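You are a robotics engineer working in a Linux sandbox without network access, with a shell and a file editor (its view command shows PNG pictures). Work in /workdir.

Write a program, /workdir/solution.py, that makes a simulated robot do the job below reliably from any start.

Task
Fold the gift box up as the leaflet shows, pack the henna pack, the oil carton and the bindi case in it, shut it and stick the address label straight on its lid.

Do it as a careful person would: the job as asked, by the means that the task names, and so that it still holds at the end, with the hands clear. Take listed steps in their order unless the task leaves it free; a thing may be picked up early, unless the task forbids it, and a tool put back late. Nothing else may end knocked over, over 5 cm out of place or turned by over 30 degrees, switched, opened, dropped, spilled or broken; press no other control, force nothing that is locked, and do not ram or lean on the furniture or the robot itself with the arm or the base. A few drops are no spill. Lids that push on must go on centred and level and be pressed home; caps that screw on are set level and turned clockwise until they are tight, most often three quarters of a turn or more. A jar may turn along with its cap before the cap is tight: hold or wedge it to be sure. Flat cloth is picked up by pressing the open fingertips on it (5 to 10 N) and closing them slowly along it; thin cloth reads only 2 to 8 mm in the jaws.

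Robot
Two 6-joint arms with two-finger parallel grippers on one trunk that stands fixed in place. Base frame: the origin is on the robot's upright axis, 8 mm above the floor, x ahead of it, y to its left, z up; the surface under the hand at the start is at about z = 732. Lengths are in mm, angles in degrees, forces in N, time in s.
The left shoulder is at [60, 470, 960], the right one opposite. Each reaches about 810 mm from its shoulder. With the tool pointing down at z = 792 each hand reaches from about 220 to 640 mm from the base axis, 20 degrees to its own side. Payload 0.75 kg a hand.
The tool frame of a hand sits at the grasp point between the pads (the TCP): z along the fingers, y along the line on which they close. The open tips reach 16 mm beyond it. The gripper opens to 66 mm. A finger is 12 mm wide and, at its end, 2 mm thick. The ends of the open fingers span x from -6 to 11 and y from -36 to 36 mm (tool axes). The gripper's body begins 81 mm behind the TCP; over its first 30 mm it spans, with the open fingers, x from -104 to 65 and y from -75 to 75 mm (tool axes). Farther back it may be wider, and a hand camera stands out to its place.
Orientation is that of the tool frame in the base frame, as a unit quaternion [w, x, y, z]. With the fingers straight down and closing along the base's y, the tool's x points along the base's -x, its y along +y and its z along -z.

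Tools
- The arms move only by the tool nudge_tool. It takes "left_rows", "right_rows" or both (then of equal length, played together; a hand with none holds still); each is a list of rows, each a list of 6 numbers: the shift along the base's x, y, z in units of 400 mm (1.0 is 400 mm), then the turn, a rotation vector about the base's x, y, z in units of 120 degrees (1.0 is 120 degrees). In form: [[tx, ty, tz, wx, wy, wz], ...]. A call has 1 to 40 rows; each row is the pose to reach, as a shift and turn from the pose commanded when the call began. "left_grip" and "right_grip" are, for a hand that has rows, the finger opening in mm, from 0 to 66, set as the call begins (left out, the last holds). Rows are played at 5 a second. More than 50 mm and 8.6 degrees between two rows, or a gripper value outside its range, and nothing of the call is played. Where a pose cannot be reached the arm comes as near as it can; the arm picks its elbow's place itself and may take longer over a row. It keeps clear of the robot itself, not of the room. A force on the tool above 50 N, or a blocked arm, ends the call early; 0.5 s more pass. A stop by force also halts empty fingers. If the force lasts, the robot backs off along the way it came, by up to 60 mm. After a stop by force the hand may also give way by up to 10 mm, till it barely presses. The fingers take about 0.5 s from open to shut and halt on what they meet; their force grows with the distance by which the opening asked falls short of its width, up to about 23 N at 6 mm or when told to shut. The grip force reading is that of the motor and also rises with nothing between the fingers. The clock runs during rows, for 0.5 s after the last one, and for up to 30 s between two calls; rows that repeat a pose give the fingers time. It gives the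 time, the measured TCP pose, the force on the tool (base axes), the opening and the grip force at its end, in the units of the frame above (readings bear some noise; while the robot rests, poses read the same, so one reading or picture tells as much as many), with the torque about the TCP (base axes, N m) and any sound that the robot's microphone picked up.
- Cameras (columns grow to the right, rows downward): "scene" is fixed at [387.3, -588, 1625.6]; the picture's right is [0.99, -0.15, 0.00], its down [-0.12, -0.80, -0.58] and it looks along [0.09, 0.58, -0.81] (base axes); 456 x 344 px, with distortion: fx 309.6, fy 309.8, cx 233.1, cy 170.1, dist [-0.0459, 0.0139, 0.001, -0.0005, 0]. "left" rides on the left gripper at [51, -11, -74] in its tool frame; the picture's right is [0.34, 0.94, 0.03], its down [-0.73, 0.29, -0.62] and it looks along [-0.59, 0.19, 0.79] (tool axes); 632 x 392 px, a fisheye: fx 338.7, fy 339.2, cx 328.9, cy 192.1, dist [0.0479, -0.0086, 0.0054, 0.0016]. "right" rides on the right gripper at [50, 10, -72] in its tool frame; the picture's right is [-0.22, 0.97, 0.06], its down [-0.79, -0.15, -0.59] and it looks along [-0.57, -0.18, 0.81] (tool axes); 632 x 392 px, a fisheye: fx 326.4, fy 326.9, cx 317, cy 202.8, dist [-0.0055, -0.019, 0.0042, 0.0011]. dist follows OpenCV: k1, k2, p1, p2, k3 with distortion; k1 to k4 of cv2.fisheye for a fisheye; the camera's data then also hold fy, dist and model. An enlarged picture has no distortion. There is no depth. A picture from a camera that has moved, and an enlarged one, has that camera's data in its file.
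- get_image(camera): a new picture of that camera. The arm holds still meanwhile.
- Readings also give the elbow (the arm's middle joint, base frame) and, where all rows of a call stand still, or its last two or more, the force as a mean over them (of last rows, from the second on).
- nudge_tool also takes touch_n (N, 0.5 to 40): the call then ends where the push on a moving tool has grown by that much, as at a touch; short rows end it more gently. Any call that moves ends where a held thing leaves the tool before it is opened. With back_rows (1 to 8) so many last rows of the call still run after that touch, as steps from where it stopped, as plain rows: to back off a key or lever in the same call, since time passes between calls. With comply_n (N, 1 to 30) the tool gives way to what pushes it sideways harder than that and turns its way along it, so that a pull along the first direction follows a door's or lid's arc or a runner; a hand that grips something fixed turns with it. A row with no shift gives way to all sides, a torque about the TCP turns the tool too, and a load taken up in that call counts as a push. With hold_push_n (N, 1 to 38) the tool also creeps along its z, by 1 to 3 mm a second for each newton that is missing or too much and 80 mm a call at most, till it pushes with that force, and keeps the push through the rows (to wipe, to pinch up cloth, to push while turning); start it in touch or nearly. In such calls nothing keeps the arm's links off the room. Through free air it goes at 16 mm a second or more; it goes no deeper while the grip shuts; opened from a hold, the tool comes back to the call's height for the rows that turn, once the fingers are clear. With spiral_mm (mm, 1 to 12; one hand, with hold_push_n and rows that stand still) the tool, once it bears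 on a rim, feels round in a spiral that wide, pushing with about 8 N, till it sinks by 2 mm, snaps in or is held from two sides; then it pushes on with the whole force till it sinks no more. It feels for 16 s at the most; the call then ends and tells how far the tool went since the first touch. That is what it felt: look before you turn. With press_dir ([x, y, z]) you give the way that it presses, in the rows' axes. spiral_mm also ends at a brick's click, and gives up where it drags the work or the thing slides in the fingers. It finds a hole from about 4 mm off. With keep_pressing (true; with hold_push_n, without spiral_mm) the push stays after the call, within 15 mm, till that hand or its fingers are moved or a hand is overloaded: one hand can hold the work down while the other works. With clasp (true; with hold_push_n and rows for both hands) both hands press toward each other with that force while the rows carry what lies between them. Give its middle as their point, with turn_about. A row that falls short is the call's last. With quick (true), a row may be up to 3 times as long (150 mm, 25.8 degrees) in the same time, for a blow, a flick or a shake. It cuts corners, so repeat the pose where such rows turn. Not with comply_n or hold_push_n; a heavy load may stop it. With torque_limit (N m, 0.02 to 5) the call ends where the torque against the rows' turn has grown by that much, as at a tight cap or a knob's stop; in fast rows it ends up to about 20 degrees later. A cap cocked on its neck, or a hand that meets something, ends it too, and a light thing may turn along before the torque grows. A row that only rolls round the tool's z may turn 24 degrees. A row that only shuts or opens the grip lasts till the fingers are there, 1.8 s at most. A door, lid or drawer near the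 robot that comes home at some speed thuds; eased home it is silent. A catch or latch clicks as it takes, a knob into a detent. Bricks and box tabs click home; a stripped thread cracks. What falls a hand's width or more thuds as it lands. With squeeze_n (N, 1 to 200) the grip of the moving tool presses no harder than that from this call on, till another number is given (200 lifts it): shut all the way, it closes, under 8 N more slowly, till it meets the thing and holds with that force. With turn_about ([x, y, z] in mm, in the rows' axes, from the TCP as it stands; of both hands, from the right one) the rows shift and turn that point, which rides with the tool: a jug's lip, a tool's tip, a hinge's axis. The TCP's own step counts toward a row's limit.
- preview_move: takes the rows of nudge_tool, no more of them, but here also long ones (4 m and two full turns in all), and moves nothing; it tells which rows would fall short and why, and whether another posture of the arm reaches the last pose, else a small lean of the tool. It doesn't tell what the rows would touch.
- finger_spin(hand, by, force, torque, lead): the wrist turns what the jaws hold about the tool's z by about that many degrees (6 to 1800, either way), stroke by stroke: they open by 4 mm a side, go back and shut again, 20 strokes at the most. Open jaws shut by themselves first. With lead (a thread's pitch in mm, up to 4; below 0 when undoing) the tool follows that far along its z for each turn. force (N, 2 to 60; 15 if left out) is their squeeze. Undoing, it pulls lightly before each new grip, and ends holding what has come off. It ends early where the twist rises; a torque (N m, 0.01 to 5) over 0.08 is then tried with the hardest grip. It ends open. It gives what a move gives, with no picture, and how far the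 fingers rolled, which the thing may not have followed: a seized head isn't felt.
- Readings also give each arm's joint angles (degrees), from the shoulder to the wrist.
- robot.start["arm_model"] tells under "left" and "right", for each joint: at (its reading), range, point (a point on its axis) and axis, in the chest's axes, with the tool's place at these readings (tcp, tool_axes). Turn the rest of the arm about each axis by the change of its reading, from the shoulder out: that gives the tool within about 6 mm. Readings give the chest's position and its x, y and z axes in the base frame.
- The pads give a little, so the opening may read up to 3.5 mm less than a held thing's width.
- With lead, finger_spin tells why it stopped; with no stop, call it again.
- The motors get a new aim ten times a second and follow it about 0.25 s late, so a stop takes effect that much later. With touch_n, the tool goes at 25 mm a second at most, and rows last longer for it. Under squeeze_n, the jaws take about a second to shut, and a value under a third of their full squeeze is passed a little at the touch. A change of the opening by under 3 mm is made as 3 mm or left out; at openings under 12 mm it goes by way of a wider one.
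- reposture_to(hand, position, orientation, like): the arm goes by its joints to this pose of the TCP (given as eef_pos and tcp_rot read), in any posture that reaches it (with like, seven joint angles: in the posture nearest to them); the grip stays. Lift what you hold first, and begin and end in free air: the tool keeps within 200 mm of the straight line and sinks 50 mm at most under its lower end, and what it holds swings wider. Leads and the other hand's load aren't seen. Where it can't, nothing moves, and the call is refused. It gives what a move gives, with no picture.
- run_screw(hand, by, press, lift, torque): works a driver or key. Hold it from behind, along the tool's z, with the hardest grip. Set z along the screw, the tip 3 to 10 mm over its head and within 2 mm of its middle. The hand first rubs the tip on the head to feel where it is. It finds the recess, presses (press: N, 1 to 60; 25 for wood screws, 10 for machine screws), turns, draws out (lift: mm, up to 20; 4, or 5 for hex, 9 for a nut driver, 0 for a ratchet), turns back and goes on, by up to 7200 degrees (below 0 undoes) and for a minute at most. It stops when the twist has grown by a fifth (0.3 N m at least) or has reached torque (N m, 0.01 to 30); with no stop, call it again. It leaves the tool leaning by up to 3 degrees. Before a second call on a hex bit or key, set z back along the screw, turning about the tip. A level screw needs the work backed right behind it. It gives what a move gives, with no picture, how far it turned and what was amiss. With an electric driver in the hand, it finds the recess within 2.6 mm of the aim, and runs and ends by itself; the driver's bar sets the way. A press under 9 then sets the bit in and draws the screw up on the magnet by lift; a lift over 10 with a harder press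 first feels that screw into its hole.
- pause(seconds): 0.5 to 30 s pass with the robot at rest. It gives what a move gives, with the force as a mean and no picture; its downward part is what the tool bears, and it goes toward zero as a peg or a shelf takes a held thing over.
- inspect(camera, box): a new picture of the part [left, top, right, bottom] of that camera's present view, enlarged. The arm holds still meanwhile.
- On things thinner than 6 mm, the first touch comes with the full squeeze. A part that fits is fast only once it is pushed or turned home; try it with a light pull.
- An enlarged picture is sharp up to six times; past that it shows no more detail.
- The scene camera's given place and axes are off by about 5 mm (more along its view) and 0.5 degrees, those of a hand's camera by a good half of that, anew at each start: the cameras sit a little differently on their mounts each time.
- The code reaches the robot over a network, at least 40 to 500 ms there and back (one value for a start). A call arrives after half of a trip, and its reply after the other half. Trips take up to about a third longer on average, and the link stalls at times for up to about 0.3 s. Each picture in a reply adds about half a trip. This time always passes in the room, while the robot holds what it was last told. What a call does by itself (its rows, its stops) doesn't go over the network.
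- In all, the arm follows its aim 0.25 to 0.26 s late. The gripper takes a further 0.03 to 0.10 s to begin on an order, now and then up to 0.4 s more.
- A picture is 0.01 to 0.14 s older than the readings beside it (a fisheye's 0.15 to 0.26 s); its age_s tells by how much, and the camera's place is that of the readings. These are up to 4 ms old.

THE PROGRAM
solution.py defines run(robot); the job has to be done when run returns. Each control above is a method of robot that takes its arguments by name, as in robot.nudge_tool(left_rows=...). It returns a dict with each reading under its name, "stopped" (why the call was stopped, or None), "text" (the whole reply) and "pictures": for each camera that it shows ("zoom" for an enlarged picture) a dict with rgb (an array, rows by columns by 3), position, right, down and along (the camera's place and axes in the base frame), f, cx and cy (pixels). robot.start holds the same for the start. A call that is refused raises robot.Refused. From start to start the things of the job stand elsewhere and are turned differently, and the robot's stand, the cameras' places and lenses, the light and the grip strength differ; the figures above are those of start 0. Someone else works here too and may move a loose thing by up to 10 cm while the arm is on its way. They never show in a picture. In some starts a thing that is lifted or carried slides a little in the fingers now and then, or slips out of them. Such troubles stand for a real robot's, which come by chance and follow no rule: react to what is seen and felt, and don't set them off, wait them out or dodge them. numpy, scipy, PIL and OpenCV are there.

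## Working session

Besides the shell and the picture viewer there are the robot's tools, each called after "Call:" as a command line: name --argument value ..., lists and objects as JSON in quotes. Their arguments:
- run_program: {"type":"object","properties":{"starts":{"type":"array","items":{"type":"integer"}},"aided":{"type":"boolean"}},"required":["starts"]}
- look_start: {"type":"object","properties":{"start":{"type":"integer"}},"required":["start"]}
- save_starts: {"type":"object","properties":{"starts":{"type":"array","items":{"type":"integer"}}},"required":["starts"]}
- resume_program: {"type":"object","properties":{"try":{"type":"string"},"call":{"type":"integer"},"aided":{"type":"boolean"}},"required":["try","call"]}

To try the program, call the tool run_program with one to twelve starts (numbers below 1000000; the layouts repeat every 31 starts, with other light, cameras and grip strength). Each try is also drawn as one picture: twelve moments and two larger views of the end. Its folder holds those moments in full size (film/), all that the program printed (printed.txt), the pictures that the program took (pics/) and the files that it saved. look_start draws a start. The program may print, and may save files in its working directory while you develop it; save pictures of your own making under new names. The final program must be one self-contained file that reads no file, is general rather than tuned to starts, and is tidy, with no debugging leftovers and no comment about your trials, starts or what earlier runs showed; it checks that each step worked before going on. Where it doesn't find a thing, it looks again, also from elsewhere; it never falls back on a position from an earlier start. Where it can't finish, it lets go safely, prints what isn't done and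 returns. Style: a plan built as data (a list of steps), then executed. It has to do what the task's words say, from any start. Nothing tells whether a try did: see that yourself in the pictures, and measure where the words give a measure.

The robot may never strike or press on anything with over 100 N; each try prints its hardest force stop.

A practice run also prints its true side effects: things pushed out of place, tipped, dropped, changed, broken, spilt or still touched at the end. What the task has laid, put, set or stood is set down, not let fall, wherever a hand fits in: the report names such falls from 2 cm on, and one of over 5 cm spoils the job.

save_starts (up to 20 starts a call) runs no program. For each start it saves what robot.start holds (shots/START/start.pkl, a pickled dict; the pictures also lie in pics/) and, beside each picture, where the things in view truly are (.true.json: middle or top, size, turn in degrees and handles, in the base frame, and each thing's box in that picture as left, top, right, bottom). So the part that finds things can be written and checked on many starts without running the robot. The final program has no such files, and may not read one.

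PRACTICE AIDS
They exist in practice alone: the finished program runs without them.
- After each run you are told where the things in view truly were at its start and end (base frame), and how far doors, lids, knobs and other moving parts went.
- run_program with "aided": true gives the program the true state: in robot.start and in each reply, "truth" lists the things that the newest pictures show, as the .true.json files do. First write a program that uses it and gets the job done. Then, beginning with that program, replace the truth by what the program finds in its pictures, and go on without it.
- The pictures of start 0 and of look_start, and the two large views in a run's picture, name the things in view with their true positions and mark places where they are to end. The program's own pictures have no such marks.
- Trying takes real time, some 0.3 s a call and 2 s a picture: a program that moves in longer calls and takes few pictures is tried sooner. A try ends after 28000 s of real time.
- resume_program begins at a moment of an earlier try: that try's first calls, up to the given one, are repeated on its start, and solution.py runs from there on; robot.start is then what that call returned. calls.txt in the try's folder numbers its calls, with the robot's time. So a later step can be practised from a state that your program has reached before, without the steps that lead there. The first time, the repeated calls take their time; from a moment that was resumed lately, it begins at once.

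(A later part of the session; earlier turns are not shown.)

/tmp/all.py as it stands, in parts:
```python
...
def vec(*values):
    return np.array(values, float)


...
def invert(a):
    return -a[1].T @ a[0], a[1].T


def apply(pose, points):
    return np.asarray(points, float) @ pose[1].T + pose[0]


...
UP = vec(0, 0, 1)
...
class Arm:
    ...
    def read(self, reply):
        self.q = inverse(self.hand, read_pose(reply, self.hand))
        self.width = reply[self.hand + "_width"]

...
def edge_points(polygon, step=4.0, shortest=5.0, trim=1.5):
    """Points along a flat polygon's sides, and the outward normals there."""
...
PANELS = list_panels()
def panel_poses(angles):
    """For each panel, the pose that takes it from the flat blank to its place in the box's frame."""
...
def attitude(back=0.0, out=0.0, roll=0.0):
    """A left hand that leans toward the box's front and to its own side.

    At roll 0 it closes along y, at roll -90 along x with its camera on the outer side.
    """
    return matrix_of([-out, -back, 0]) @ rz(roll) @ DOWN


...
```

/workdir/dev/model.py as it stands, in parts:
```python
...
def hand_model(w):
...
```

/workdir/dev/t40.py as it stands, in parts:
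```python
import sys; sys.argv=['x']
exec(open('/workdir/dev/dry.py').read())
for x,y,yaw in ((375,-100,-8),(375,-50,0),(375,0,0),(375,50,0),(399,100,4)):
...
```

Call:
run_program --starts '[0,2,4,6,9,14]' --aided true

```text
start 0: the program ran to its end; ended at 569 s after 269 calls; force stops 1, the hardest at 55 N; side effects: none; picture: runs/061_start0/film.png
truly, at the start (base frame, mm): gift box middle [367.0, 45.0, 734.0], turned -72.0 degrees; henna pack middle [540.0, 341.0, 749.0], turned 67.0 degrees; gift box inside top [371.0, 46.0, 735.0], turned -72.0 degrees; oil carton middle [470.0, 352.0, 752.0], turned 85.0 degrees; bindi case middle [412.0, 369.0, 748.0], turned 121.0 degrees; address label middle [425.0, -357.0, 808.0], turned -62.0 degrees; gift box right front ear middle [326.0, -80.0, 734.0], turned to -0.0 degrees (shut 90.0, open 0.0); gift box right outer wall middle [402.0, -65.0, 734.0], turned to -0.0 degrees (shut 90.0, open 0.0); gift box right wall top middle [411.0, -93.0, 734.0], turned to -0.0 degrees (shut 90.0, open 0.0); gift box right inner wall middle [419.0, -121.0, 734.0], turned to -0.0 degrees (shut 90.0, open 0.0); gift box front wall middle [293.0, 22.0, 734.0], turned to 0.0 degrees (shut 90.0, open 0.0); gift box right back ear middle [472.0, -34.0, 734.0], turned to 0.0 degrees (shut 90.0, open 0.0); gift box back wall middle [441.0, 69.0, 734.0], turned to -0.0 degrees (shut 90.0, open 0.0); gift box left inner wall middle [314.0, 211.0, 734.0], turned to -0.0 degrees (shut 90.0, open 0.0); gift box right lid wing middle [544.0, 0.0, 734.0], turned to 0.0 degrees (shut 90.0, open 0.0); gift box left wall top middle [323.0, 183.0, 734.0], turned to -0.0 degrees (shut 90.0, open 0.0)
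truly, at the end (base frame, mm): gift box middle [382.0, 39.0, 734.0], turned -93.0 degrees; henna pack middle [540.0, 341.0, 749.0], turned 67.0 degrees; gift box inside top [386.0, 38.0, 735.0], turned -93.0 degrees; oil carton middle [470.0, 352.0, 752.0], turned 85.0 degrees; bindi case middle [412.0, 369.0, 748.0], turned 121.0 degrees; address label middle [425.0, -357.0, 808.0], turned -62.0 degrees; gift box left inner wall middle [391.0, 212.0, 735.0], turned to -0.1 degrees (shut 90.0, open 0.0); gift box left front ear middle [334.0, 146.0, 761.0], turned to 25.3 degrees (shut 90.0, open 0.0); gift box right inner wall middle [372.0, -135.0, 735.0], turned to 0.5 degrees (shut 90.0, open 0.0); gift box left wall top middle [389.0, 183.0, 734.0], turned to 1.0 degrees (shut 90.0, open 0.0); gift box right front ear middle [314.0, -65.0, 757.0], turned to -0.3 degrees (shut 90.0, open 0.0); gift box right wall top middle [374.0, -106.0, 734.0], turned to 0.9 degrees (shut 90.0, open 0.0); gift box left lid wing middle [483.0, 130.0, 827.0], turned to 0.0 degrees (shut 90.0, open 0.0); gift box right lid wing middle [475.0, -62.0, 826.0], turned to -8.9 degrees (shut 90.0, open 0.0); gift box left back ear middle [429.0, 124.0, 766.0], turned to 81.7 degrees (shut 90.0, open 0.0); gift box left outer wall middle [388.0, 154.0, 734.0], turned to 0.2 degrees (shut 90.0, open 0.0)
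truly, parts that move: gift box right front ear turns from 90 (shut) to 0 (open) degrees: -0 at the start, -4.7 to 0.6 on the way, -0.3 at the end; gift box right outer wall turns from 90 (shut) to 0 (open) degrees: -0 at the start, -0.2 to 1.1 on the way, -0 at the end; gift box right wall top turns from 90 (shut) to 0 (open) degrees: -0 at the start, -0.5 to 0.9 on the way, 0.9 at the end; gift box right inner wall turns from 90 (shut) to 0 (open) degrees: -0 at the start, -0 to 0.6 on the way, 0.5 at the end; gift box front wall turns from 90 (shut) to 0 (open) degrees: 0 at the start, 0 to 136.2 on the way, 64.8 at the end; gift box right back ear turns from 90 (shut) to 0 (open) degrees: 0 at the start, -6.2 to 14.9 on the way, -1 at the end; gift box back wall turns from 90 (shut) to 0 (open) degrees: -0 at the start, -0 to 111 on the way, 64.3 at the end; gift box left inner wall turns from 90 (shut) to 0 (open) degrees: -0 at the start, -0.1 to -0 on the way, -0.1 at the end
Trouble at 'make room to fold': the flat box slipped from the fingers.
Trouble at 'fold in the left ears': a hand ran into something.
FAILED 8 its check failed

start 2: the program ran to its end; ended at 213 s after 120 calls; force stops 0; side effects: none; picture: runs/061_start2/film.png
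truly, at the start (base frame, mm): gift box middle [312.0, -44.0, 734.0], turned -92.0 degrees; henna pack middle [542.0, 218.0, 749.0], turned 53.0 degrees; gift box inside top [316.0, -44.0, 736.0], turned -92.0 degrees; oil carton middle [458.0, 249.0, 752.0], turned 137.0 degrees; bindi case middle [383.0, 272.0, 748.0], turned -21.0 degrees; address label middle [319.0, -390.0, 808.0], turned -98.0 degrees; gift box left inner wall middle [319.0, 129.0, 734.0], turned to -0.0 degrees (shut 90.0, open 0.0); gift box left wall top middle [318.0, 100.0, 734.0], turned to -0.0 degrees (shut 90.0, open 0.0); gift board middle [457.0, 234.0, 737.0], turned -110.0 degrees; gift box left back ear middle [393.0, 60.0, 734.0], turned to 0.0 degrees (shut 90.0, open 0.0); gift box left outer wall middle [317.0, 71.0, 734.0], turned to -0.0 degrees (shut 90.0, open 0.0); gift box left lid wing middle [471.0, 46.0, 734.0], turned to 0.0 degrees (shut 90.0, open 0.0); gift box left front ear middle [240.0, 66.0, 734.0], turned to -0.0 degrees (shut 90.0, open 0.0); gift box back wall middle [391.0, -47.0, 734.0], turned to -0.0 degrees (shut 90.0, open 0.0); gift box lid middle [467.0, -50.0, 734.0], turned to -0.0 degrees (shut 90.0, open 0.0); gift box front wall middle [235.0, -42.0, 734.0], turned to 0.0 degrees (shut 90.0, open 0.0)
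truly, at the end (base frame, mm): gift box middle [312.0, -43.0, 734.0], turned -92.0 degrees; henna pack middle [542.0, 218.0, 749.0], turned 53.0 degrees; gift box inside top [316.0, -43.0, 736.0], turned -92.0 degrees; oil carton middle [458.0, 249.0, 752.0], turned 137.0 degrees; bindi case middle [383.0, 272.0, 748.0], turned -21.0 degrees; address label middle [319.0, -390.0, 808.0], turned -98.0 degrees; gift box left back ear middle [392.0, 62.0, 734.0], turned to 0.0 degrees (shut 90.0, open 0.0); gift box right back ear middle [385.0, -153.0, 734.0], turned to 0.2 degrees (shut 90.0, open 0.0); gift box left outer wall middle [316.0, 72.0, 734.0], turned to 0.0 degrees (shut 90.0, open 0.0); gift box left wall top middle [317.0, 102.0, 734.0], turned to 0.0 degrees (shut 90.0, open 0.0); gift box right outer wall middle [308.0, -158.0, 734.0], turned to 0.0 degrees (shut 90.0, open 0.0); gift box right wall top middle [307.0, -188.0, 734.0], turned to 0.0 degrees (shut 90.0, open 0.0); gift box left inner wall middle [317.0, 131.0, 734.0], turned to 0.0 degrees (shut 90.0, open 0.0); gift box right inner wall middle [306.0, -217.0, 734.0], turned to 0.0 degrees (shut 90.0, open 0.0); gift box right lid wing middle [464.0, -144.0, 734.0], turned to 0.0 degrees (shut 90.0, open 0.0); gift box left lid wing middle [470.0, 48.0, 734.0], turned to 0.0 degrees (shut 90.0, open 0.0)
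truly, parts that move: gift box left inner wall turns from 90 (shut) to 0 (open) degrees: -0 at the start, -0 to -0 on the way, 0 at the end; gift box left wall top turns from 90 (shut) to 0 (open) degrees: -0 at the start, -0 to -0 on the way, 0 at the end; gift box left back ear turns from 90 (shut) to 0 (open) degrees: 0 at the start, 0 to 0 on the way, 0 at the end; gift box left outer wall turns from 90 (shut) to 0 (open) degrees: -0 at the start, -0 to -0 on the way, 0 at the end; gift box left lid wing turns from 90 (shut) to 0 (open) degrees: 0 at the start, 0 to 0 on the way, 0 at the end; gift box left front ear turns from 90 (shut) to 0 (open) degrees: -0 at the start, -0 to -0 on the way, 0 at the end; gift box back wall turns from 90 (shut) to 0 (open) degrees: -0 at the start, -0 to -0 on the way, -0 at the end; gift box lid turns from 90 (shut) to 0 (open) degrees: -0 at the start, -0 to -0 on the way, -0 at the end
Trouble at 'make room to fold': the flat box slipped from the fingers.
Trouble at 'make room to fold': the flat box slipped from the fingers.
Trouble at 'make room to fold': the flat box slipped from the fingers.
FAILED 3 its check failed

start 4: the program ran to its end; ended at 495 s after 228 calls; force stops 0; side effects: none; picture: runs/061_start4/film.png
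truly, at the start (base frame, mm): gift box middle [319.0, -152.0, 733.0], turned -83.0 degrees; henna pack middle [439.0, 193.0, 747.0], turned -153.0 degrees; gift box inside top [323.0, -152.0, 734.0], turned -83.0 degrees; oil carton middle [421.0, 252.0, 751.0], turned 56.0 degrees; bindi case middle [354.0, 344.0, 746.0], turned -85.0 degrees; address label middle [396.0, -400.0, 806.0], turned -120.0 degrees; gift box back wall middle [396.0, -143.0, 733.0], turned to -0.0 degrees (shut 90.0, open 0.0); gift box right back ear middle [407.0, -250.0, 733.0], turned to 0.0 degrees (shut 90.0, open 0.0); gift board middle [404.0, 267.0, 735.0], turned -155.0 degrees; gift box lid middle [472.0, -134.0, 733.0], turned to -0.0 degrees (shut 90.0, open 0.0); gift box right outer wall middle [332.0, -267.0, 733.0], turned to -0.0 degrees (shut 90.0, open 0.0); gift box right lid wing middle [484.0, -230.0, 733.0], turned to 0.0 degrees (shut 90.0, open 0.0); gift box left back ear middle [382.0, -37.0, 733.0], turned to 0.0 degrees (shut 90.0, open 0.0); gift box right wall top middle [335.0, -296.0, 733.0], turned to -0.0 degrees (shut 90.0, open 0.0); gift box front wall middle [241.0, -161.0, 733.0], turned to 0.0 degrees (shut 90.0, open 0.0); gift box left lid wing middle [462.0, -39.0, 733.0], turned to 0.0 degrees (shut 90.0, open 0.0)
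truly, at the end (base frame, mm): gift box middle [286.0, -22.0, 734.0], turned -61.0 degrees; henna pack middle [440.0, 194.0, 747.0], turned -153.0 degrees; gift box inside top [289.0, -20.0, 735.0], turned -61.0 degrees; oil carton middle [422.0, 252.0, 751.0], turned 57.0 degrees; bindi case middle [354.0, 344.0, 746.0], turned -84.0 degrees; address label middle [396.0, -400.0, 806.0], turned -120.0 degrees; gift box left lid wing middle [310.0, 96.0, 836.0], turned to -33.8 degrees (shut 90.0, open 0.0); gift box left back ear middle [285.0, 99.0, 760.0], turned to -4.0 degrees (shut 90.0, open 0.0); gift box left inner wall middle [202.0, 131.0, 733.0], turned to 1.2 degrees (shut 90.0, open 0.0); gift box right lid wing middle [392.0, -75.0, 835.0], turned to -1.4 degrees (shut 90.0, open 0.0); gift box left wall top middle [216.0, 105.0, 733.0], turned to 1.4 degrees (shut 90.0, open 0.0); gift box right inner wall middle [369.0, -175.0, 734.0], turned to 1.3 degrees (shut 90.0, open 0.0); gift box right front ear middle [285.0, -145.0, 756.0], turned to -1.5 degrees (shut 90.0, open 0.0); gift box left outer wall middle [230.0, 79.0, 734.0], turned to -3.3 degrees (shut 90.0, open 0.0); gift box left front ear middle [186.0, 45.0, 760.0], turned to 9.5 degrees (shut 90.0, open 0.0); gift box right wall top middle [355.0, -149.0, 733.0], turned to 1.3 degrees (shut 90.0, open 0.0)
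truly, parts that move: gift box back wall turns from 90 (shut) to 0 (open) degrees: -0 at the start, -0 to 108.3 on the way, 79.4 at the end; gift box right back ear turns from 90 (shut) to 0 (open) degrees: 0 at the start, -6.7 to 12.7 on the way, -1.4 at the end; gift box lid turns from 90 (shut) to 0 (open) degrees: -0 at the start, -2 to 16.5 on the way, 3.5 at the end; gift box right outer wall turns from 90 (shut) to 0 (open) degrees: -0 at the start, -1 to 2.9 on the way, 0.8 at the end; gift box right lid wing turns from 90 (shut) to 0 (open) degrees: 0 at the start, -1.4 to 0 on the way, -1.4 at the end; gift box left back ear turns from 90 (shut) to 0 (open) degrees: 0 at the start, -20.6 to 66.4 on the way, -4 at the end; gift box right wall top turns from 90 (shut) to 0 (open) degrees: -0 at the start, -0 to 10.2 on the way, 1.3 at the end; gift box front wall turns from 90 (shut) to 0 (open) degrees: 0 at the start, 0 to 137.8 on the way, 72.2 at the end
Trouble at 'fold in the left ears': the left hand cannot reach along its path.
FAILED 8 its check failed

start 6: the program ran to its end; ended at 700 s after 305 calls; force stops 0; side effects: none; picture: runs/061_start6/film.png
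truly, at the start (base frame, mm): gift box middle [293.0, -26.0, 736.0], turned -83.0 degrees; henna pack middle [431.0, 285.0, 751.0], turned 56.0 degrees; gift box inside top [297.0, -26.0, 737.0], turned -83.0 degrees; oil carton middle [380.0, 329.0, 753.0], turned 7.0 degrees; bindi case middle [370.0, 414.0, 752.0], turned 83.0 degrees; address label middle [292.0, -371.0, 810.0], turned -116.0 degrees; gift box back wall middle [371.0, -17.0, 736.0], turned to -0.0 degrees (shut 90.0, open 0.0); gift box right back ear middle [383.0, -123.0, 736.0], turned to 0.0 degrees (shut 90.0, open 0.0); gift box right outer wall middle [307.0, -140.0, 736.0], turned to -0.0 degrees (shut 90.0, open 0.0); gift box lid middle [446.0, -7.0, 736.0], turned to -0.0 degrees (shut 90.0, open 0.0); gift box right wall top middle [311.0, -170.0, 736.0], turned to -0.0 degrees (shut 90.0, open 0.0); gift box front wall middle [216.0, -36.0, 736.0], turned to 0.0 degrees (shut 90.0, open 0.0); gift box right lid wing middle [459.0, -102.0, 736.0], turned to 0.0 degrees (shut 90.0, open 0.0); gift box left back ear middle [356.0, 90.0, 736.0], turned to 0.0 degrees (shut 90.0, open 0.0); gift box right front ear middle [230.0, -142.0, 736.0], turned to -0.0 degrees (shut 90.0, open 0.0); gift box left outer wall middle [279.0, 88.0, 736.0], turned to -0.0 degrees (shut 90.0, open 0.0)
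truly, at the end (base frame, mm): gift box middle [345.0, 3.0, 736.0], turned -124.0 degrees; henna pack middle [426.0, 287.0, 751.0], turned 54.0 degrees; gift box inside top [349.0, 0.0, 737.0], turned -124.0 degrees; oil carton middle [376.0, 332.0, 753.0], turned 6.0 degrees; bindi case middle [368.0, 418.0, 752.0], turned 82.0 degrees; address label middle [292.0, -371.0, 810.0], turned -116.0 degrees; gift box right lid wing middle [348.0, -115.0, 838.0], turned to 0.8 degrees (shut 90.0, open 0.0); gift box left lid wing middle [458.0, 42.0, 838.0], turned to -10.4 degrees (shut 90.0, open 0.0); gift box right inner wall middle [248.0, -141.0, 739.0], turned to 0.2 degrees (shut 90.0, open 0.0); gift box left inner wall middle [442.0, 147.0, 740.0], turned to 1.2 degrees (shut 90.0, open 0.0); gift box right wall top middle [264.0, -118.0, 736.0], turned to 5.4 degrees (shut 90.0, open 0.0); gift box right front ear middle [235.0, -53.0, 759.0], turned to -0.9 degrees (shut 90.0, open 0.0); gift box left wall top middle [426.0, 123.0, 738.0], turned to 1.1 degrees (shut 90.0, open 0.0); gift box left front ear middle [361.0, 96.0, 767.0], turned to 86.3 degrees (shut 90.0, open 0.0); gift box right back ear middle [330.0, -117.0, 761.0], turned to 3.6 degrees (shut 90.0, open 0.0); gift box right outer wall middle [281.0, -93.0, 736.0], turned to 0.1 degrees (shut 90.0, open 0.0)
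truly, parts that move: gift box back wall turns from 90 (shut) to 0 (open) degrees: -0 at the start, -0 to 110 on the way, 80.5 at the end; gift box right back ear turns from 90 (shut) to 0 (open) degrees: 0 at the start, -12.7 to 67.3 on the way, 3.6 at the end; gift box right outer wall turns from 90 (shut) to 0 (open) degrees: -0 at the start, -0.5 to 2.7 on the way, 0.1 at the end; gift box lid turns from 90 (shut) to 0 (open) degrees: -0 at the start, -1.9 to 14 on the way, 0.3 at the end; gift box right wall top turns from 90 (shut) to 0 (open) degrees: -0 at the start, -0 to 20.6 on the way, 5.4 at the end; gift box front wall turns from 90 (shut) to 0 (open) degrees: 0 at the start, 0 to 136.9 on the way, 69.6 at the end; gift box right lid wing turns from 90 (shut) to 0 (open) degrees: 0 at the start, -1.4 to 0.8 on the way, 0.8 at the end; gift box left back ear turns from 90 (shut) to 0 (open) degrees: 0 at the start, -5.8 to 146.4 on the way, 87 at the end
Trouble at 'make room to fold': the flat box slipped from the fingers.
Trouble at 'fold in the right ears': the right hand cannot reach along its path.
Trouble at 'fold in the right ears': the right hand cannot reach along its path.
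FAILED 9 its check failed

start 9: the program ran to its end; ended at 217 s after 120 calls; force stops 0; side effects: none; picture: runs/061_start9/film.png
truly, at the start (base frame, mm): gift box middle [356.0, 79.0, 750.0], turned -119.0 degrees; henna pack middle [260.0, 308.0, 765.0], turned -14.0 degrees; gift box inside top [360.0, 77.0, 752.0], turned -119.0 degrees; oil carton middle [314.0, 393.0, 767.0], turned -103.0 degrees; bindi case middle [326.0, 472.0, 764.0], turned -25.0 degrees; address label middle [417.0, -300.0, 824.0], turned -65.0 degrees; gift box right outer wall middle [301.0, -22.0, 750.0], turned to -0.0 degrees (shut 90.0, open 0.0); gift box right wall top middle [287.0, -48.0, 750.0], turned to -0.0 degrees (shut 90.0, open 0.0); gift box right front ear middle [238.0, 22.0, 750.0], turned to -0.0 degrees (shut 90.0, open 0.0); gift box right inner wall middle [273.0, -74.0, 750.0], turned to 0.0 degrees (shut 90.0, open 0.0); gift box right back ear middle [372.0, -52.0, 750.0], turned to 0.0 degrees (shut 90.0, open 0.0); gift box front wall middle [288.0, 116.0, 750.0], turned to 0.0 degrees (shut 90.0, open 0.0); gift box back wall middle [425.0, 42.0, 750.0], turned to -0.0 degrees (shut 90.0, open 0.0); gift board middle [287.0, 398.0, 752.0], turned 172.0 degrees; gift box right lid wing middle [446.0, -80.0, 750.0], turned to 0.0 degrees (shut 90.0, open 0.0); gift box lid middle [492.0, 5.0, 750.0], turned to -0.0 degrees (shut 90.0, open 0.0)
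truly, at the end (base frame, mm): gift box middle [323.0, 34.0, 750.0], turned -120.0 degrees; henna pack middle [260.0, 308.0, 765.0], turned -14.0 degrees; gift box inside top [327.0, 32.0, 752.0], turned -120.0 degrees; oil carton middle [314.0, 393.0, 767.0], turned -103.0 degrees; bindi case middle [326.0, 472.0, 764.0], turned -25.0 degrees; address label middle [417.0, -300.0, 824.0], turned -65.0 degrees; gift box left back ear middle [443.0, 90.0, 750.0], turned to 0.6 degrees (shut 90.0, open 0.0); gift box right back ear middle [337.0, -97.0, 750.0], turned to 0.0 degrees (shut 90.0, open 0.0); gift box left wall top middle [395.0, 160.0, 750.0], turned to 0.0 degrees (shut 90.0, open 0.0); gift box left outer wall middle [380.0, 134.0, 750.0], turned to -0.0 degrees (shut 90.0, open 0.0); gift box left inner wall middle [409.0, 185.0, 750.0], turned to 0.0 degrees (shut 90.0, open 0.0); gift box right outer wall middle [266.0, -66.0, 750.0], turned to -0.0 degrees (shut 90.0, open 0.0); gift box right lid wing middle [411.0, -126.0, 750.0], turned to 0.0 degrees (shut 90.0, open 0.0); gift box right wall top middle [252.0, -91.0, 750.0], turned to 0.0 degrees (shut 90.0, open 0.0); gift box left lid wing middle [506.0, 41.0, 750.0], turned to 0.0 degrees (shut 90.0, open 0.0); gift box right inner wall middle [237.0, -117.0, 750.0], turned to 0.0 degrees (shut 90.0, open 0.0)
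truly, parts that move: gift box right outer wall turns from 90 (shut) to 0 (open) degrees: -0 at the start, -0 to -0 on the way, -0 at the end; gift box right wall top turns from 90 (shut) to 0 (open) degrees: -0 at the start, -0 to -0 on the way, 0 at the end; gift box right front ear turns from 90 (shut) to 0 (open) degrees: -0 at the start, -0 to -0 on the way, 0 at the end; gift box right inner wall turns from 90 (shut) to 0 (open) degrees: 0 at the start, 0 to 0 on the way, 0 at the end; gift box right back ear turns from 90 (shut) to 0 (open) degrees: 0 at the start, 0 to 0 on the way, 0 at the end; gift box front wall turns from 90 (shut) to 0 (open) degrees: 0 at the start, 0 to 0 on the way, -0 at the end; gift box back wall turns from 90 (shut) to 0 (open) degrees: -0 at the start, -0 to -0 on the way, -0 at the end; gift box right lid wing turns from 90 (shut) to 0 (open) degrees: 0 at the start, 0 to 0 on the way, 0 at the end
Trouble at 'make room to fold': the flat box slipped from the fingers.
Trouble at 'make room to fold': the flat box slipped from the fingers.
Trouble at 'make room to fold': the flat box slipped from the fingers.
FAILED 3 its check failed

start 14: the program ran to its end; ended at 202 s after 120 calls; force stops 0; side effects: none; picture: runs/061_start14/film.png
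truly, at the start (base frame, mm): gift box middle [341.0, -29.0, 750.0], turned -71.0 degrees; henna pack middle [282.0, 467.0, 766.0], turned 71.0 degrees; gift box inside top [345.0, -28.0, 752.0], turned -71.0 degrees; oil carton middle [354.0, 431.0, 768.0], turned -33.0 degrees; bindi case middle [417.0, 366.0, 764.0], turned -45.0 degrees; address label middle [436.0, -293.0, 824.0], turned -54.0 degrees; gift box back wall middle [415.0, -4.0, 750.0], turned to -0.0 degrees (shut 90.0, open 0.0); gift box front wall middle [267.0, -54.0, 750.0], turned to 0.0 degrees (shut 90.0, open 0.0); gift box left outer wall middle [304.0, 80.0, 750.0], turned to -0.0 degrees (shut 90.0, open 0.0); gift box right outer wall middle [378.0, -138.0, 750.0], turned to -0.0 degrees (shut 90.0, open 0.0); gift box left back ear middle [379.0, 97.0, 750.0], turned to 0.0 degrees (shut 90.0, open 0.0); gift box right back ear middle [448.0, -106.0, 750.0], turned to 0.0 degrees (shut 90.0, open 0.0); gift box left front ear middle [234.0, 48.0, 750.0], turned to -0.0 degrees (shut 90.0, open 0.0); gift box right front ear middle [303.0, -155.0, 750.0], turned to -0.0 degrees (shut 90.0, open 0.0); gift box lid middle [487.0, 21.0, 750.0], turned to -0.0 degrees (shut 90.0, open 0.0); gift box left wall top middle [294.0, 108.0, 750.0], turned to -0.0 degrees (shut 90.0, open 0.0)
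truly, at the end (base frame, mm): gift box middle [343.0, -34.0, 750.0], turned -72.0 degrees; henna pack middle [282.0, 467.0, 766.0], turned 71.0 degrees; gift box inside top [347.0, -33.0, 752.0], turned -72.0 degrees; oil carton middle [354.0, 431.0, 768.0], turned -33.0 degrees; bindi case middle [417.0, 366.0, 764.0], turned -45.0 degrees; address label middle [436.0, -293.0, 824.0], turned -54.0 degrees; gift box right back ear middle [449.0, -113.0, 750.0], turned to 0.1 degrees (shut 90.0, open 0.0); gift box left back ear middle [383.0, 91.0, 750.0], turned to 0.2 degrees (shut 90.0, open 0.0); gift box right outer wall middle [379.0, -144.0, 751.0], turned to 0.8 degrees (shut 90.0, open 0.0); gift box right wall top middle [388.0, -172.0, 751.0], turned to 0.0 degrees (shut 90.0, open 0.0); gift box left outer wall middle [308.0, 75.0, 750.0], turned to 0.1 degrees (shut 90.0, open 0.0); gift box left wall top middle [298.0, 103.0, 750.0], turned to -0.0 degrees (shut 90.0, open 0.0); gift box left inner wall middle [289.0, 131.0, 750.0], turned to -0.0 degrees (shut 90.0, open 0.0); gift box right inner wall middle [397.0, -200.0, 752.0], turned to 0.0 degrees (shut 90.0, open 0.0); gift box left lid wing middle [461.0, 105.0, 750.0], turned to 0.0 degrees (shut 90.0, open 0.0); gift box right lid wing middle [520.0, -78.0, 750.0], turned to 0.0 degrees (shut 90.0, open 0.0)
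truly, parts that move: gift box back wall turns from 90 (shut) to 0 (open) degrees: -0 at the start, -0 to -0 on the way, -0 at the end; gift box front wall turns from 90 (shut) to 0 (open) degrees: 0 at the start, 0 to 0 on the way, -0 at the end; gift box left outer wall turns from 90 (shut) to 0 (open) degrees: -0 at the start, -0 to 0.1 on the way, 0.1 at the end; gift box right outer wall turns from 90 (shut) to 0 (open) degrees: -0 at the start, -0 to 0.8 on the way, 0.8 at the end; gift box left back ear turns from 90 (shut) to 0 (open) degrees: 0 at the start, 0 to 9.7 on the way, 0.2 at the end; gift box right back ear turns from 90 (shut) to 0 (open) degrees: 0 at the start, 0 to 0.1 on the way, 0.1 at the end; gift box left front ear turns from 90 (shut) to 0 (open) degrees: -0 at the start, -0 to -0 on the way, 0 at the end; gift box right front ear turns from 90 (shut) to 0 (open) degrees: -0 at the start, -0 to -0 on the way, 0 at the end
Trouble at 'make room to fold': the flat box slipped from the fingers.
Trouble at 'make room to fold': the flat box slipped from the fingers.
Trouble at 'make room to fold': the flat box slipped from the fingers.
FAILED 3 its check failed
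```

```bash
cd /workdir && ./S 061
```

```text
== 061_start0 s8 call 200 t 410 cpu 19
CHECK FAILED make room to fold
CHECK FAILED make room to fold
CHECK FAILED fold in the left ears
CHECK FAILED fold in the left ears
CHECK FAILED fold in the left ears
FAILED 8 Traceback (most recent call last):
== 061_start2 s3 call 67 t 104 cpu 5
CHECK FAILED make room to fold
CHECK FAILED make room to fold
CHECK FAILED make room to fold
FAILED 3 Traceback (most recent call last):
== 061_start4 s8 call 161 t 330 cpu 14
CHECK FAILED fold in the left ears
CHECK FAILED fold in the left ears
CHECK FAILED fold in the left ears
FAILED 8 Traceback (most recent call last):
== 061_start6 s9 call 241 t 554 cpu 24
CHECK FAILED make room to fold
CHECK FAILED fold in the left ears
CHECK FAILED fold in the left ears
CHECK FAILED fold in the right ears
CHECK FAILED fold in the right ears
CHECK FAILED fold in the right ears
FAILED 9 Traceback (most recent call last):
== 061_start9 s3 call 67 t 106 cpu 5
CHECK FAILED make room to fold
CHECK FAILED make room to fold
CHECK FAILED make room to fold
FAILED 3 Traceback (most recent call last):
== 061_start14 s3 call 67 t 98 cpu 6
CHECK FAILED make room to fold
CHECK FAILED make room to fold
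CHECK FAILED make room to fold
FAILED 3 Traceback (most recent call last):
13:04
```

```bash
cd /workdir && for s in 0 2 4 6 9 14; do echo "-- $s"; awk '/#### 3/,/checkpoint s4/' runs/061_start$s/log.txt | grep -E '^#[0-9]+ L.* R ' | grep -v '175 125' | cut -c1-150 | sed -n '2p;3p' ; done; for s in 0 4 6; do echo "-- $s"; awk '/#### 4/,/checkpoint s5/' runs/061_start$s/log.txt | grep -E 'set|miss|F=' | cut -c1-120;  awk '/#### 6/,/checkpoint s7/' runs/061_start$s/log.txt | grep -E 'set|miss|B=' | cut -c1-120; awk '/#### 8/,/CHECK/' runs/061_start$s/log.txt | grep '^#[0-9]' | sed -n 3,13p| cut -c1-140; done
```

```text
-- 0
#77 L [78 116 14] e[-0.1 -2.9 0.3] F[0 3 -4] w33 R [78 -116 14] e[-0.6 1.6 -1.6] F[4 -3 -3] w33 | box[368,46,734] Lbe=12 Rbe=11 
#78 L [114 83 14] e[-7.9 -9.4 2.6] F[-2 3 1] w32 R [45 -139 14] e[-1.8 12.3 2.4] F[7 2 -3] w32 | y17 
-- 2
#77 L [78 116 14] e[-4.9 -12.2 3.2] F[2 -1 -3] w32 R [78 -116 14] e[-4.3 10.5 2.6] F[-1 0 -3] w32 |  
#94 L [78 122 14] e[-0.9 1.2 -1.2] F[1 -1 2] w32 R [78 -122 14] e[-1 -2.3 -1.4] F[-0 -1 1] w32 |  
-- 4
#77 L [78 116 14] e[-1.6 -2.9 -0.8] F[4 -2 -4] w33 R [78 -116 14] e[2.1 -0.8 -0.2] F[2 -7 -2] w33 | box[321,-156,733] y8 Lbe=10 Rbe=11 
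#78 L [163 155 14] e[-0.8 -0.9 0.1] F[-5 11 2] w32 R [106 -70 14] e[0.2 1.4 1.4] F[-6 -6 2] w32 | box[372,-86,733] y-7 Lbe=11 Rbe=13 
-- 6
#77 L [78 116 14] e[-2.9 -6.7 3 ] F[-1 1 -5] w32 R [78 -116 14] e[-4.8 9.2 2.2] F[0 0 -3] w32 | box[295,-28,736] 
#94 L [78 122 14] e[-1.8 -0.2 0.9] F[0 -2 2] w32 R [78 -122 14] e[-0.3 -0.9 -0.1] F[0 1 2] w32 |  
-- 9
#77 L [78 116 14] e[-4.7 -19.6 -1 ] F[-1 -1 -3] w32 R [78 -116 14] e[-3.1 6.9 4.4] F[-1 0 -4] w32 | box[345,64,750] 
#94 L [78 122 14] e[0.2 0.5 2.4] F[2 1 2] w32 R [78 -122 14] e[-1.2 -1.7 -1.2] F[-1 1 1] w32 |  
-- 14
#77 L [78 116 14] e[-1.7 -9.7 6.3] F[1 -1 -3] w32 R [78 -116 14] e[-4.3 16.8 1.1] F[2 0 -3] w32 | box[342,-32,750] 
#94 L [78 122 14] e[0.7 0.1 -1.7] F[-0 -1 2] w32 R [78 -122 14] e[2 -0.5 1.5] F[2 1 2] w32 |  
-- 0
  set [1.46 0.77 0.5 ]
  set [-0.62  0.72 -0.14]
#135 L [-40 20 56] e[-7.9 1.4 -5.9] F[-13 6 8] w66 R [29 -3 10] e[-0.5 -1.7 -2.7] F[6 3 20] w40 | F=56 
  miss [-7.89  1.77 -5.32]
#136 L [-65 20 54] e[0.7 0.8 -0.2] F[2 -3 -4] w66 R [29 -3 10] e[-0.6 -1.6 -2.6] F[4 3 18] w40 | F=26 
== checkpoint s5 call 146 t 265 cpu 14 box[375, 41, 734] y0 t0 F=26? Lbe=2
  set [-2.15 -1.61  0.95]
  set [-2.09  0.25  0.87]
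#168 L [190 38 106] e[-0.2 1 -4.1] F[8 -2 -4] w66 R [14 -3 10] e[-2 -1.3 -2.3] F[-4 -2 25] w60 | B=29 lid=11 
  miss [-0.13  1.02 -4.06]
#169 L [221 43 14] e[0.7 -0.8 2.1] F[-7 4 2] w66 R [14 -3 10] e[-1.9 -1.2 -2.5] F[2 5 31] w60 | B=7 lid=-2 
#174 L [-55 55 133] e[3.9 0.3 3.3] F[5 -2 0] w66 R [-9 -64 11] e[-3.5 0.1 -2.3] F[-3 -0 29] w25 | B=111 Rw=-20 
#176 L [124 150 122] e[-0.2 0.7 -1.6] F[7 -2 -3] w66 R [-9 -64 11] e[-3.3 -0.4 -2.4] F[0 0 36] w26 | B=61 Rw=-9 
== checkpoint s7 call 185 t 369 cpu 17 box[376, 40, 734] y0 t0 F=81? B=61? lid=1? Lfe=-1 Lbe=2? Rfe=-1 Rw=-9
#203 L [58 113 17] e[0.2 -0.1 -0.1] F[-2 2 1] w44 R [-0 -102 9] e[0.3 -0.7 -2.8] F[4 5 27] w60 |  
#204 L [14 111 22] e[-0.8 -2.1 1.2] F[5 -1 -3] w44 R [-0 -102 9] e[0.2 -0.8 -2.7] F[1 2 25] w60 | box[376,40,736] t1 Lbe=41 Ro=1 
#205 L [22 90 22] e[0.5 1.4 -0.9] F[-5 4 3] w25 R [-0 -102 9] e[0.3 -0.6 -2.7] F[4 0 27] w60 | box[376,40,734] t0 Lbe=73 
#206 L [35 59 22] e[3.9 0.8 0.7] F[-4 3 2] w0 R [-0 -102 9] e[0.2 -1.6 -2.9] F[7 5 26] w60 | box[380,40,734] y-2 B=70 Lbe=14 
#208 L [27 150 83] e[-0.5 0.1 -0.6] F[4 -1 -2] w0 R [-0 -102 9] e[0.2 -1.7 -3 ] F[0 3 27] w60 | box[380,39,734] Lbe=26 
#209 L [-58 113 19] e[-0.4 1.1 -0.2] F[-2 2 2] w44 R [-0 -102 9] e[0.2 -1.7 -3 ] F[1 3 28] w60 |  
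#210 L [-13 111 21] e[-0.5 -0.5 -0.2] F[-5 4 1] w44 R [-0 -102 9] e[0 -1.9 -2.9] F[2 3 23] w60 | Lfe=20 
#211 L [-21 90 21] e[4.6 6.3 -1.2] F[-3 12 5] w25 R [-0 -102 9] e[0.1 -1.9 -2.9] F[-0 -1 22] w60 | Lfe=52 
#212 L [-33 61 21] e[17.1 38.7 -4.4] F[-3 5 5] w20 R [-0 -102 9] e[0.3 -2.6 -2.2] F[-2 -3 5] w60 | Lfe=45 ['stops so far: 1, the hardest at 
#213 L [-16 101 19] e[-2.2 3 -2.8] F[-1 5 0] w15 | Lfe=37 ['stops so far: 1, the hardest at 55 N']
#214 L [-16 102 20] e[-1.3 1.1 -2.1] F[2 -0 -4] w40 | Lfe=24 ['stops so far: 1, the hardest at 55 N']
-- 4
  set [3.09 1.5  0.69]
  set [-0.23  0.86  0.11]
#94 L [29 3 10] e[-0.5 2 -2 ] F[5 0 22] w40 R [-38 -20 56] e[-4 -1.2 -3.3] F[-8 -2 4] w66 | box[376,-85,733] F=60 
  miss [-4.01  1.42 -2.93]
#95 L [29 3 10] e[-0.5 1.8 -2 ] F[1 -0 24] w40 R [-63 -20 55] e[-0.7 0.3 -0.9] F[3 4 -2] w66 | F=28 
== checkpoint s5 call 105 t 181 cpu 9 box[376, -86, 733] y-7 t0 F=28?
  set [-2.6 -5.4  3.5]
  set [-1.26 -2.3   1.9 ]
  set [-1.53 -1.7   0.75]
  set [-0.94 -1.44  0.97]
#129 L [14 3 10] e[-0.5 0.7 -1.9] F[-0 3 27] w60 R [190 -27 108] e[-0.1 -0.5 -3.3] F[8 1 -3] w66 | box[378,-87,733] y-3 
  miss [-0.09  0.45 -3.28]
#130 L [14 3 10] e[-0.6 0.7 -1.8] F[3 -2 30] w60 R [221 -32 16] e[1.4 0.1 3.8] F[-6 -4 1] w66 | B=8 lid=-2 
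#134 L [-9 64 11] e[-7.6 -4 -1.8] F[-0 3 30] w26 R [221 -24 16] e[3.9 3 10.1] F[-4 -7 2] w66 | box[380,-86,733] y-1 B=9 
#135 L [-9 64 11] e[-4 -2.3 -1.9] F[-1 1 32] w25 R [-55 -45 134] e[1.8 1.6 4.1] F[5 3 2] w66 | box[375,-86,733] y-7 B=10
#137 L [-9 64 11] e[-1.7 -0.4 -2 ] F[2 -3 32] w26 R [124 -150 122] e[0.4 -0.7 -0.8] F[6 3 -2] w66 | box[374,-86,733] B=6
== checkpoint s7 call 146 t 289 cpu 13 box[374, -86, 733] y-7 t0 F=82? B=60? lid=5? Lw=-8
#164 L [58 113 17] e[-1.1 0.4 0.7] F[-6 4 2] w44 R [-0 -102 9] e[1.1 -2.1 -1.6] F[3 6 24] w60 |  
#165 L [14 111 22] e[-0.8 -1.3 -1.3] F[7 -3 -5] w44 R [-0 -102 9] e[0.7 -2.1 -1.6] F[1 -1 25] w60 | box[372,-86,734] y-7 t1 Lbe=37 
#166 L [22 90 22] e[2 5.4 -2.2] F[-8 9 5] w25 R [-0 -102 9] e[1.1 -2.8 -1.6] F[0 -0 29] w60 | box[374,-87,733] y-8 t0 Lbe=66 
#167 L [35 59 22] e[33.5 39.1 -7.4] F[-8 18 3] w5 R [-0 -102 9] e[4.4 -8.7 -1.9] F[1 -8 37] w60 | box[394,-100,733] y-18 Lbe=38 Rbe=-6 
#169 L [27 150 84] e[-20.8 -16.6 -15.3] F[7 -13 -13] w2 R [-0 -102 9] e[-6.2 1.6 2.5] F[-6 -3 43] w61 | box[343,-76,760] y3 t12 Lbe=-13 Rbe=
#170 L [-58 113 19] e[-0.7 -0.6 -0 ] F[-4 2 1] w44 R [-0 -102 9] e[-6.1 -0.3 -1.7] F[-4 2 28] w60 | box[343,-75,733] t0 Rt=1 
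#171 L [-13 111 21] e[0.3 -1.5 2 ] F[-5 4 3] w44 R [-0 -102 9] e[-6.1 -0.5 -1.7] F[-2 -2 29] w60 | Lbe=-14 
#172 L [-21 90 21] e[14.3 10.4 3.2] F[-5 11 6] w24 R [-0 -102 9] e[-6 -0.5 -1.8] F[-7 -6 29] w60 | box[344,-75,734] t1 Lbe=-8 Lw=-16 
#173 L [-32 61 21] e[-1.6 0.7 -1.6] F[1 2 2] w0 R [-0 -102 9] e[-5.8 -0.3 -1.7] F[-8 -1 24] w60 | box[344,-76,737] t3 B=93 Ro=3 
#175 L [-26 150 82] e[-0.8 -2.2 -1.3] F[5 -3 -3] w0 R [-0 -102 9] e[-5.5 -0.6 -1.7] F[1 1 30] w60 | box[344,-76,733] t0 Lw=-38 
-- 6
  set [ 0.68 -0.52  0.3 ]
  set [-0.54 -0.26 -0.39]
#112 L [29 3 10] e[0 1.6 -1.8] F[8 -3 20] w40 R [-41 -20 56] e[-7.5 -0.7 -5.7] F[-10 -0 3] w66 | y-8 F=56 
  miss [-7.62  0.78 -5.28]
#113 L [29 3 10] e[0 1.7 -1.8] F[2 -3 20] w40 R [-66 -20 54] e[0.9 -0.2 -0.8] F[3 6 -3] w66 | F=26 
== checkpoint s5 call 123 t 231 cpu 10 box[373, -20, 736] y-8 t0 F=26?
  set [-2.59 -1.28  0.93]
  set [-1.98 -0.57  0.62]
  set [-1.42 -0.07 -0.18]
#146 L [14 3 10] e[-1.8 0.1 -1.6] F[0 2 26] w60 R [190 -37 108] e[0.5 0 -4.7] F[9 3 -3] w66 | box[374,-20,736] B=29 lid=
  miss [ 0.56  0.01 -4.58]
#147 L [14 3 10] e[-1.9 0.2 -1.8] F[1 -3 30] w60 R [221 -42 15] e[-0.1 -2 0.6] F[-5 -5 2] w66 | B=7 lid=-2 
#150 L [-9 64 11] e[-1.8 1.2 -1.6] F[1 -2 31] w26 | box[373,-20,736] t0 B=8 
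#152 L [-9 64 11] e[-2.5 -0.4 -1.5] F[-3 0 30] w25 R [-55 -55 134] e[5.7 -1 2.7] F[6 5 -2] w66 | B=110 Lw=-23 
#154 L [-9 64 11] e[-1.4 0.8 -1.5] F[1 -1 33] w26 R [124 -150 122] e[1.8 -1.2 -0.7] F[6 4 -2] w66 | box[373,-20,736] B=6
== checkpoint s7 call 163 t 341 cpu 14 box[373, -20, 736] y-7 t0 F=81? B=61? lid=1? Lw=-10
#181 L [58 113 18] e[0.2 1.2 1.2] F[-5 2 2] w44 R [-0 -102 9] e[0.7 -1.9 -0.4] F[3 5 29] w60 | box[373,-20,736] 
#182 L [14 111 22] e[-0.8 -1.4 0 ] F[6 -3 -3] w44 R [-0 -102 9] e[0.8 -1.9 -0.6] F[1 -4 29] w60 | box[373,-20,737] t1 Lbe=42 
#183 L [22 90 22] e[-0.6 0.3 -0.6] F[-4 4 4] w25 R [-0 -102 9] e[0.9 -2 -0.5] F[2 -2 28] w60 | box[373,-20,736] t0 Lbe=81 
#184 L [35 59 22] e[2.1 3.1 0.2] F[-6 2 2] w0 R [-0 -102 9] e[1.3 -2.1 -0.3] F[5 5 26] w60 | box[378,-20,736] y-10 B=71 Lbe=130 
#186 L [27 150 83] e[-0.2 0.2 -0.5] F[5 -3 -3] w0 R [-0 -102 9] e[0.9 -2.2 -0.6] F[2 1 28] w60 | Lbe=78 
#187 L [-58 113 19] e[-2.4 3.1 -1 ] F[-3 2 2] w44 R [-0 -102 9] e[0.9 -2.2 -0.6] F[1 3 29] w60 |  
#188 L [-13 111 21] e[-1.5 1.6 -1 ] F[-5 3 1] w44 R [-0 -102 9] e[1.1 -2.4 -0.6] F[-0 -2 28] w60 | Lfe=19 
#189 L [-21 90 21] e[6.3 9.3 -0.2] F[-4 11 6] w25 R [-0 -102 9] e[1.3 -2.5 -1 ] F[-3 -6 29] w60 | y-9 Lfe=56 
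#190 L [-33 61 21] e[23.5 35.7 -3.9] F[-0 28 17] w20 R [-0 -102 9] e[3.7 -6.8 -1.3] F[-3 -10 32] w60 | box[379,-24,736] Lfe=55 
#192 L [-26 150 82] e[-14.4 -22.2 -1.9] F[8 -20 -14] w2 R [-0 -102 9] e[-4.6 5.4 4.5] F[1 6 34] w60 | box[379,-13,767] y-12 t14 Lfe=-7 Ro=3 
```

```bash
cd /workdir && ls runs/061_start6/pics | wc -l; ls runs/061_start6/pics | tail -5; sed -n '186,190p' runs/061_start6/calls.txt | cut -c1-200; python3 - <<'E'
import pickle
rec=pickle.load(open('/workdir/runs/061_start6/rec.pkl','rb'))
for x in rec:
    if x['call'] in (182,183,187,188,189,190):
        print(x['call'],[(t['name'][9:],t.get('now',t.get('tilt')),t['centre']) for t in x['o']['truth'] if t['name'] in ('gift box','gift box front wall','gift box left front ear','gift box left outer wall','gift box right front ear')])
E
```

```text
144
349_right.png
351_left.json
351_left.png
353_zoom.json
353_zoom.png
186 411.9 s nudge_tool
187 413.8 s nudge_tool
188 415.9 s nudge_tool
189 417.3 s nudge_tool
190 419.2 s nudge_tool
182 [('', 1, [373.0, -20.0, 737.0]), ('left outer wall', 0.0, [388.0, 94.0, 739.0]), ('right front ear', -0.9, [304.0, -119.0, 760.0]), ('left front ear', -0.9, [332.0, 94.0, 764.0])]
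183 [('', 0, [373.0, -20.0, 736.0]), ('left outer wall', 0.0, [388.0, 95.0, 736.0]), ('right front ear', -0.9, [304.0, -119.0, 761.0]), ('left front ear', -0.9, [332.0, 94.0, 761.0])]
187 [('', 0, [378.0, -20.0, 736.0]), ('left front ear', -0.9, [341.0, 95.0, 761.0]), ('right front ear', -0.9, [305.0, -116.0, 761.0]), ('left outer wall', 0.0, [397.0, 94.0, 736.0])]
188 [('', 0, [378.0, -20.0, 736.0]), ('left front ear', 18.6, [349.0, 93.0, 762.0]), ('left outer wall', 0.0, [397.0, 94.0, 736.0]), ('right front ear', -0.9, [306.0, -116.0, 761.0])]
189 [('', 0, [378.0, -20.0, 736.0]), ('left front ear', 56.1, [359.0, 82.0, 762.0]), ('left outer wall', 0.0, [396.0, 94.0, 736.0]), ('right front ear', -0.9, [307.0, -117.0, 761.0])]
190 [('', 0, [379.0, -24.0, 736.0]), ('left front ear', 55.3, [363.0, 77.0, 760.0]), ('left outer wall', -0.0, [398.0, 89.0, 736.0]), ('right front ear', -0.9, [312.0, -122.0, 761.0])]
```

```bash
cd /workdir
cat > dev/t41.py <<'E'
import sys; sys.argv=['x']
exec(open('/workdir/dev/dry.py').read())
def ear_angle(tip,w,F):
    H=hand_model(w); out=PANELS['left back ear'][3]; pts=np.vstack([edge_points(out,1.5)[0]*[1,1,1]+1.5*UP]); c=pts.mean(0)
    pts=np.vstack([c+(pts-c)*t for t in np.linspace(.1,1,12)])-1.5*UP
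    for a in range(175,60,-1):
        p=apply(invert(tip),apply(panel_poses({'back':F,'left back ear':a})['left back ear'],pts))
        if min((p@H[k][2][:,:3].T+H[k][2][:,3]).max(1).min() for k in('fin+1','fin-1'))<0: return a
for x,y,z,lean,w in ((34,60,22,55,0),(39,60,25,55,0),(39,60,25,40,0),(0,60,20,50,66),(0,55,20,50,66),(0,50,20,50,66),(0,55,14,50,66),(0,50,14,50,66),(0,55,14,40,66),(0,50,14,40,66),(0,60,14,35,66),(0,55,14,30,66),(0,60,14,25,66),(0,50,14,25,66)):
    print(x,y,z,lean,w,[ear_angle((vec(x,y,z),attitude(0,lean,-90)),w,F) for F in (82,78,74,71)])
E
python3 dev/t41.py
```

```text
34 60 22 55 0 [148, 145, 143, 143]
39 60 25 55 0 [155, 152, 149, 148]
39 60 25 40 0 [159, 153, 151, 149]
0 60 20 50 66 [147, 145, 144, 142]
0 55 20 50 66 [151, 149, 147, 147]
0 50 20 50 66 [154, 153, 151, 150]
0 55 14 50 66 [152, 151, 149, 149]
0 50 14 50 66 [156, 154, 153, 152]
0 55 14 40 66 [156, 152, 150, 150]
0 50 14 40 66 [160, 155, 153, 153]
0 60 14 35 66 [153, 148, 147, 146]
0 55 14 30 66 [160, 155, 151, 150]
0 60 14 25 66 [158, 153, 148, 146]
0 50 14 25 66 [162, 159, 155, 154]
```

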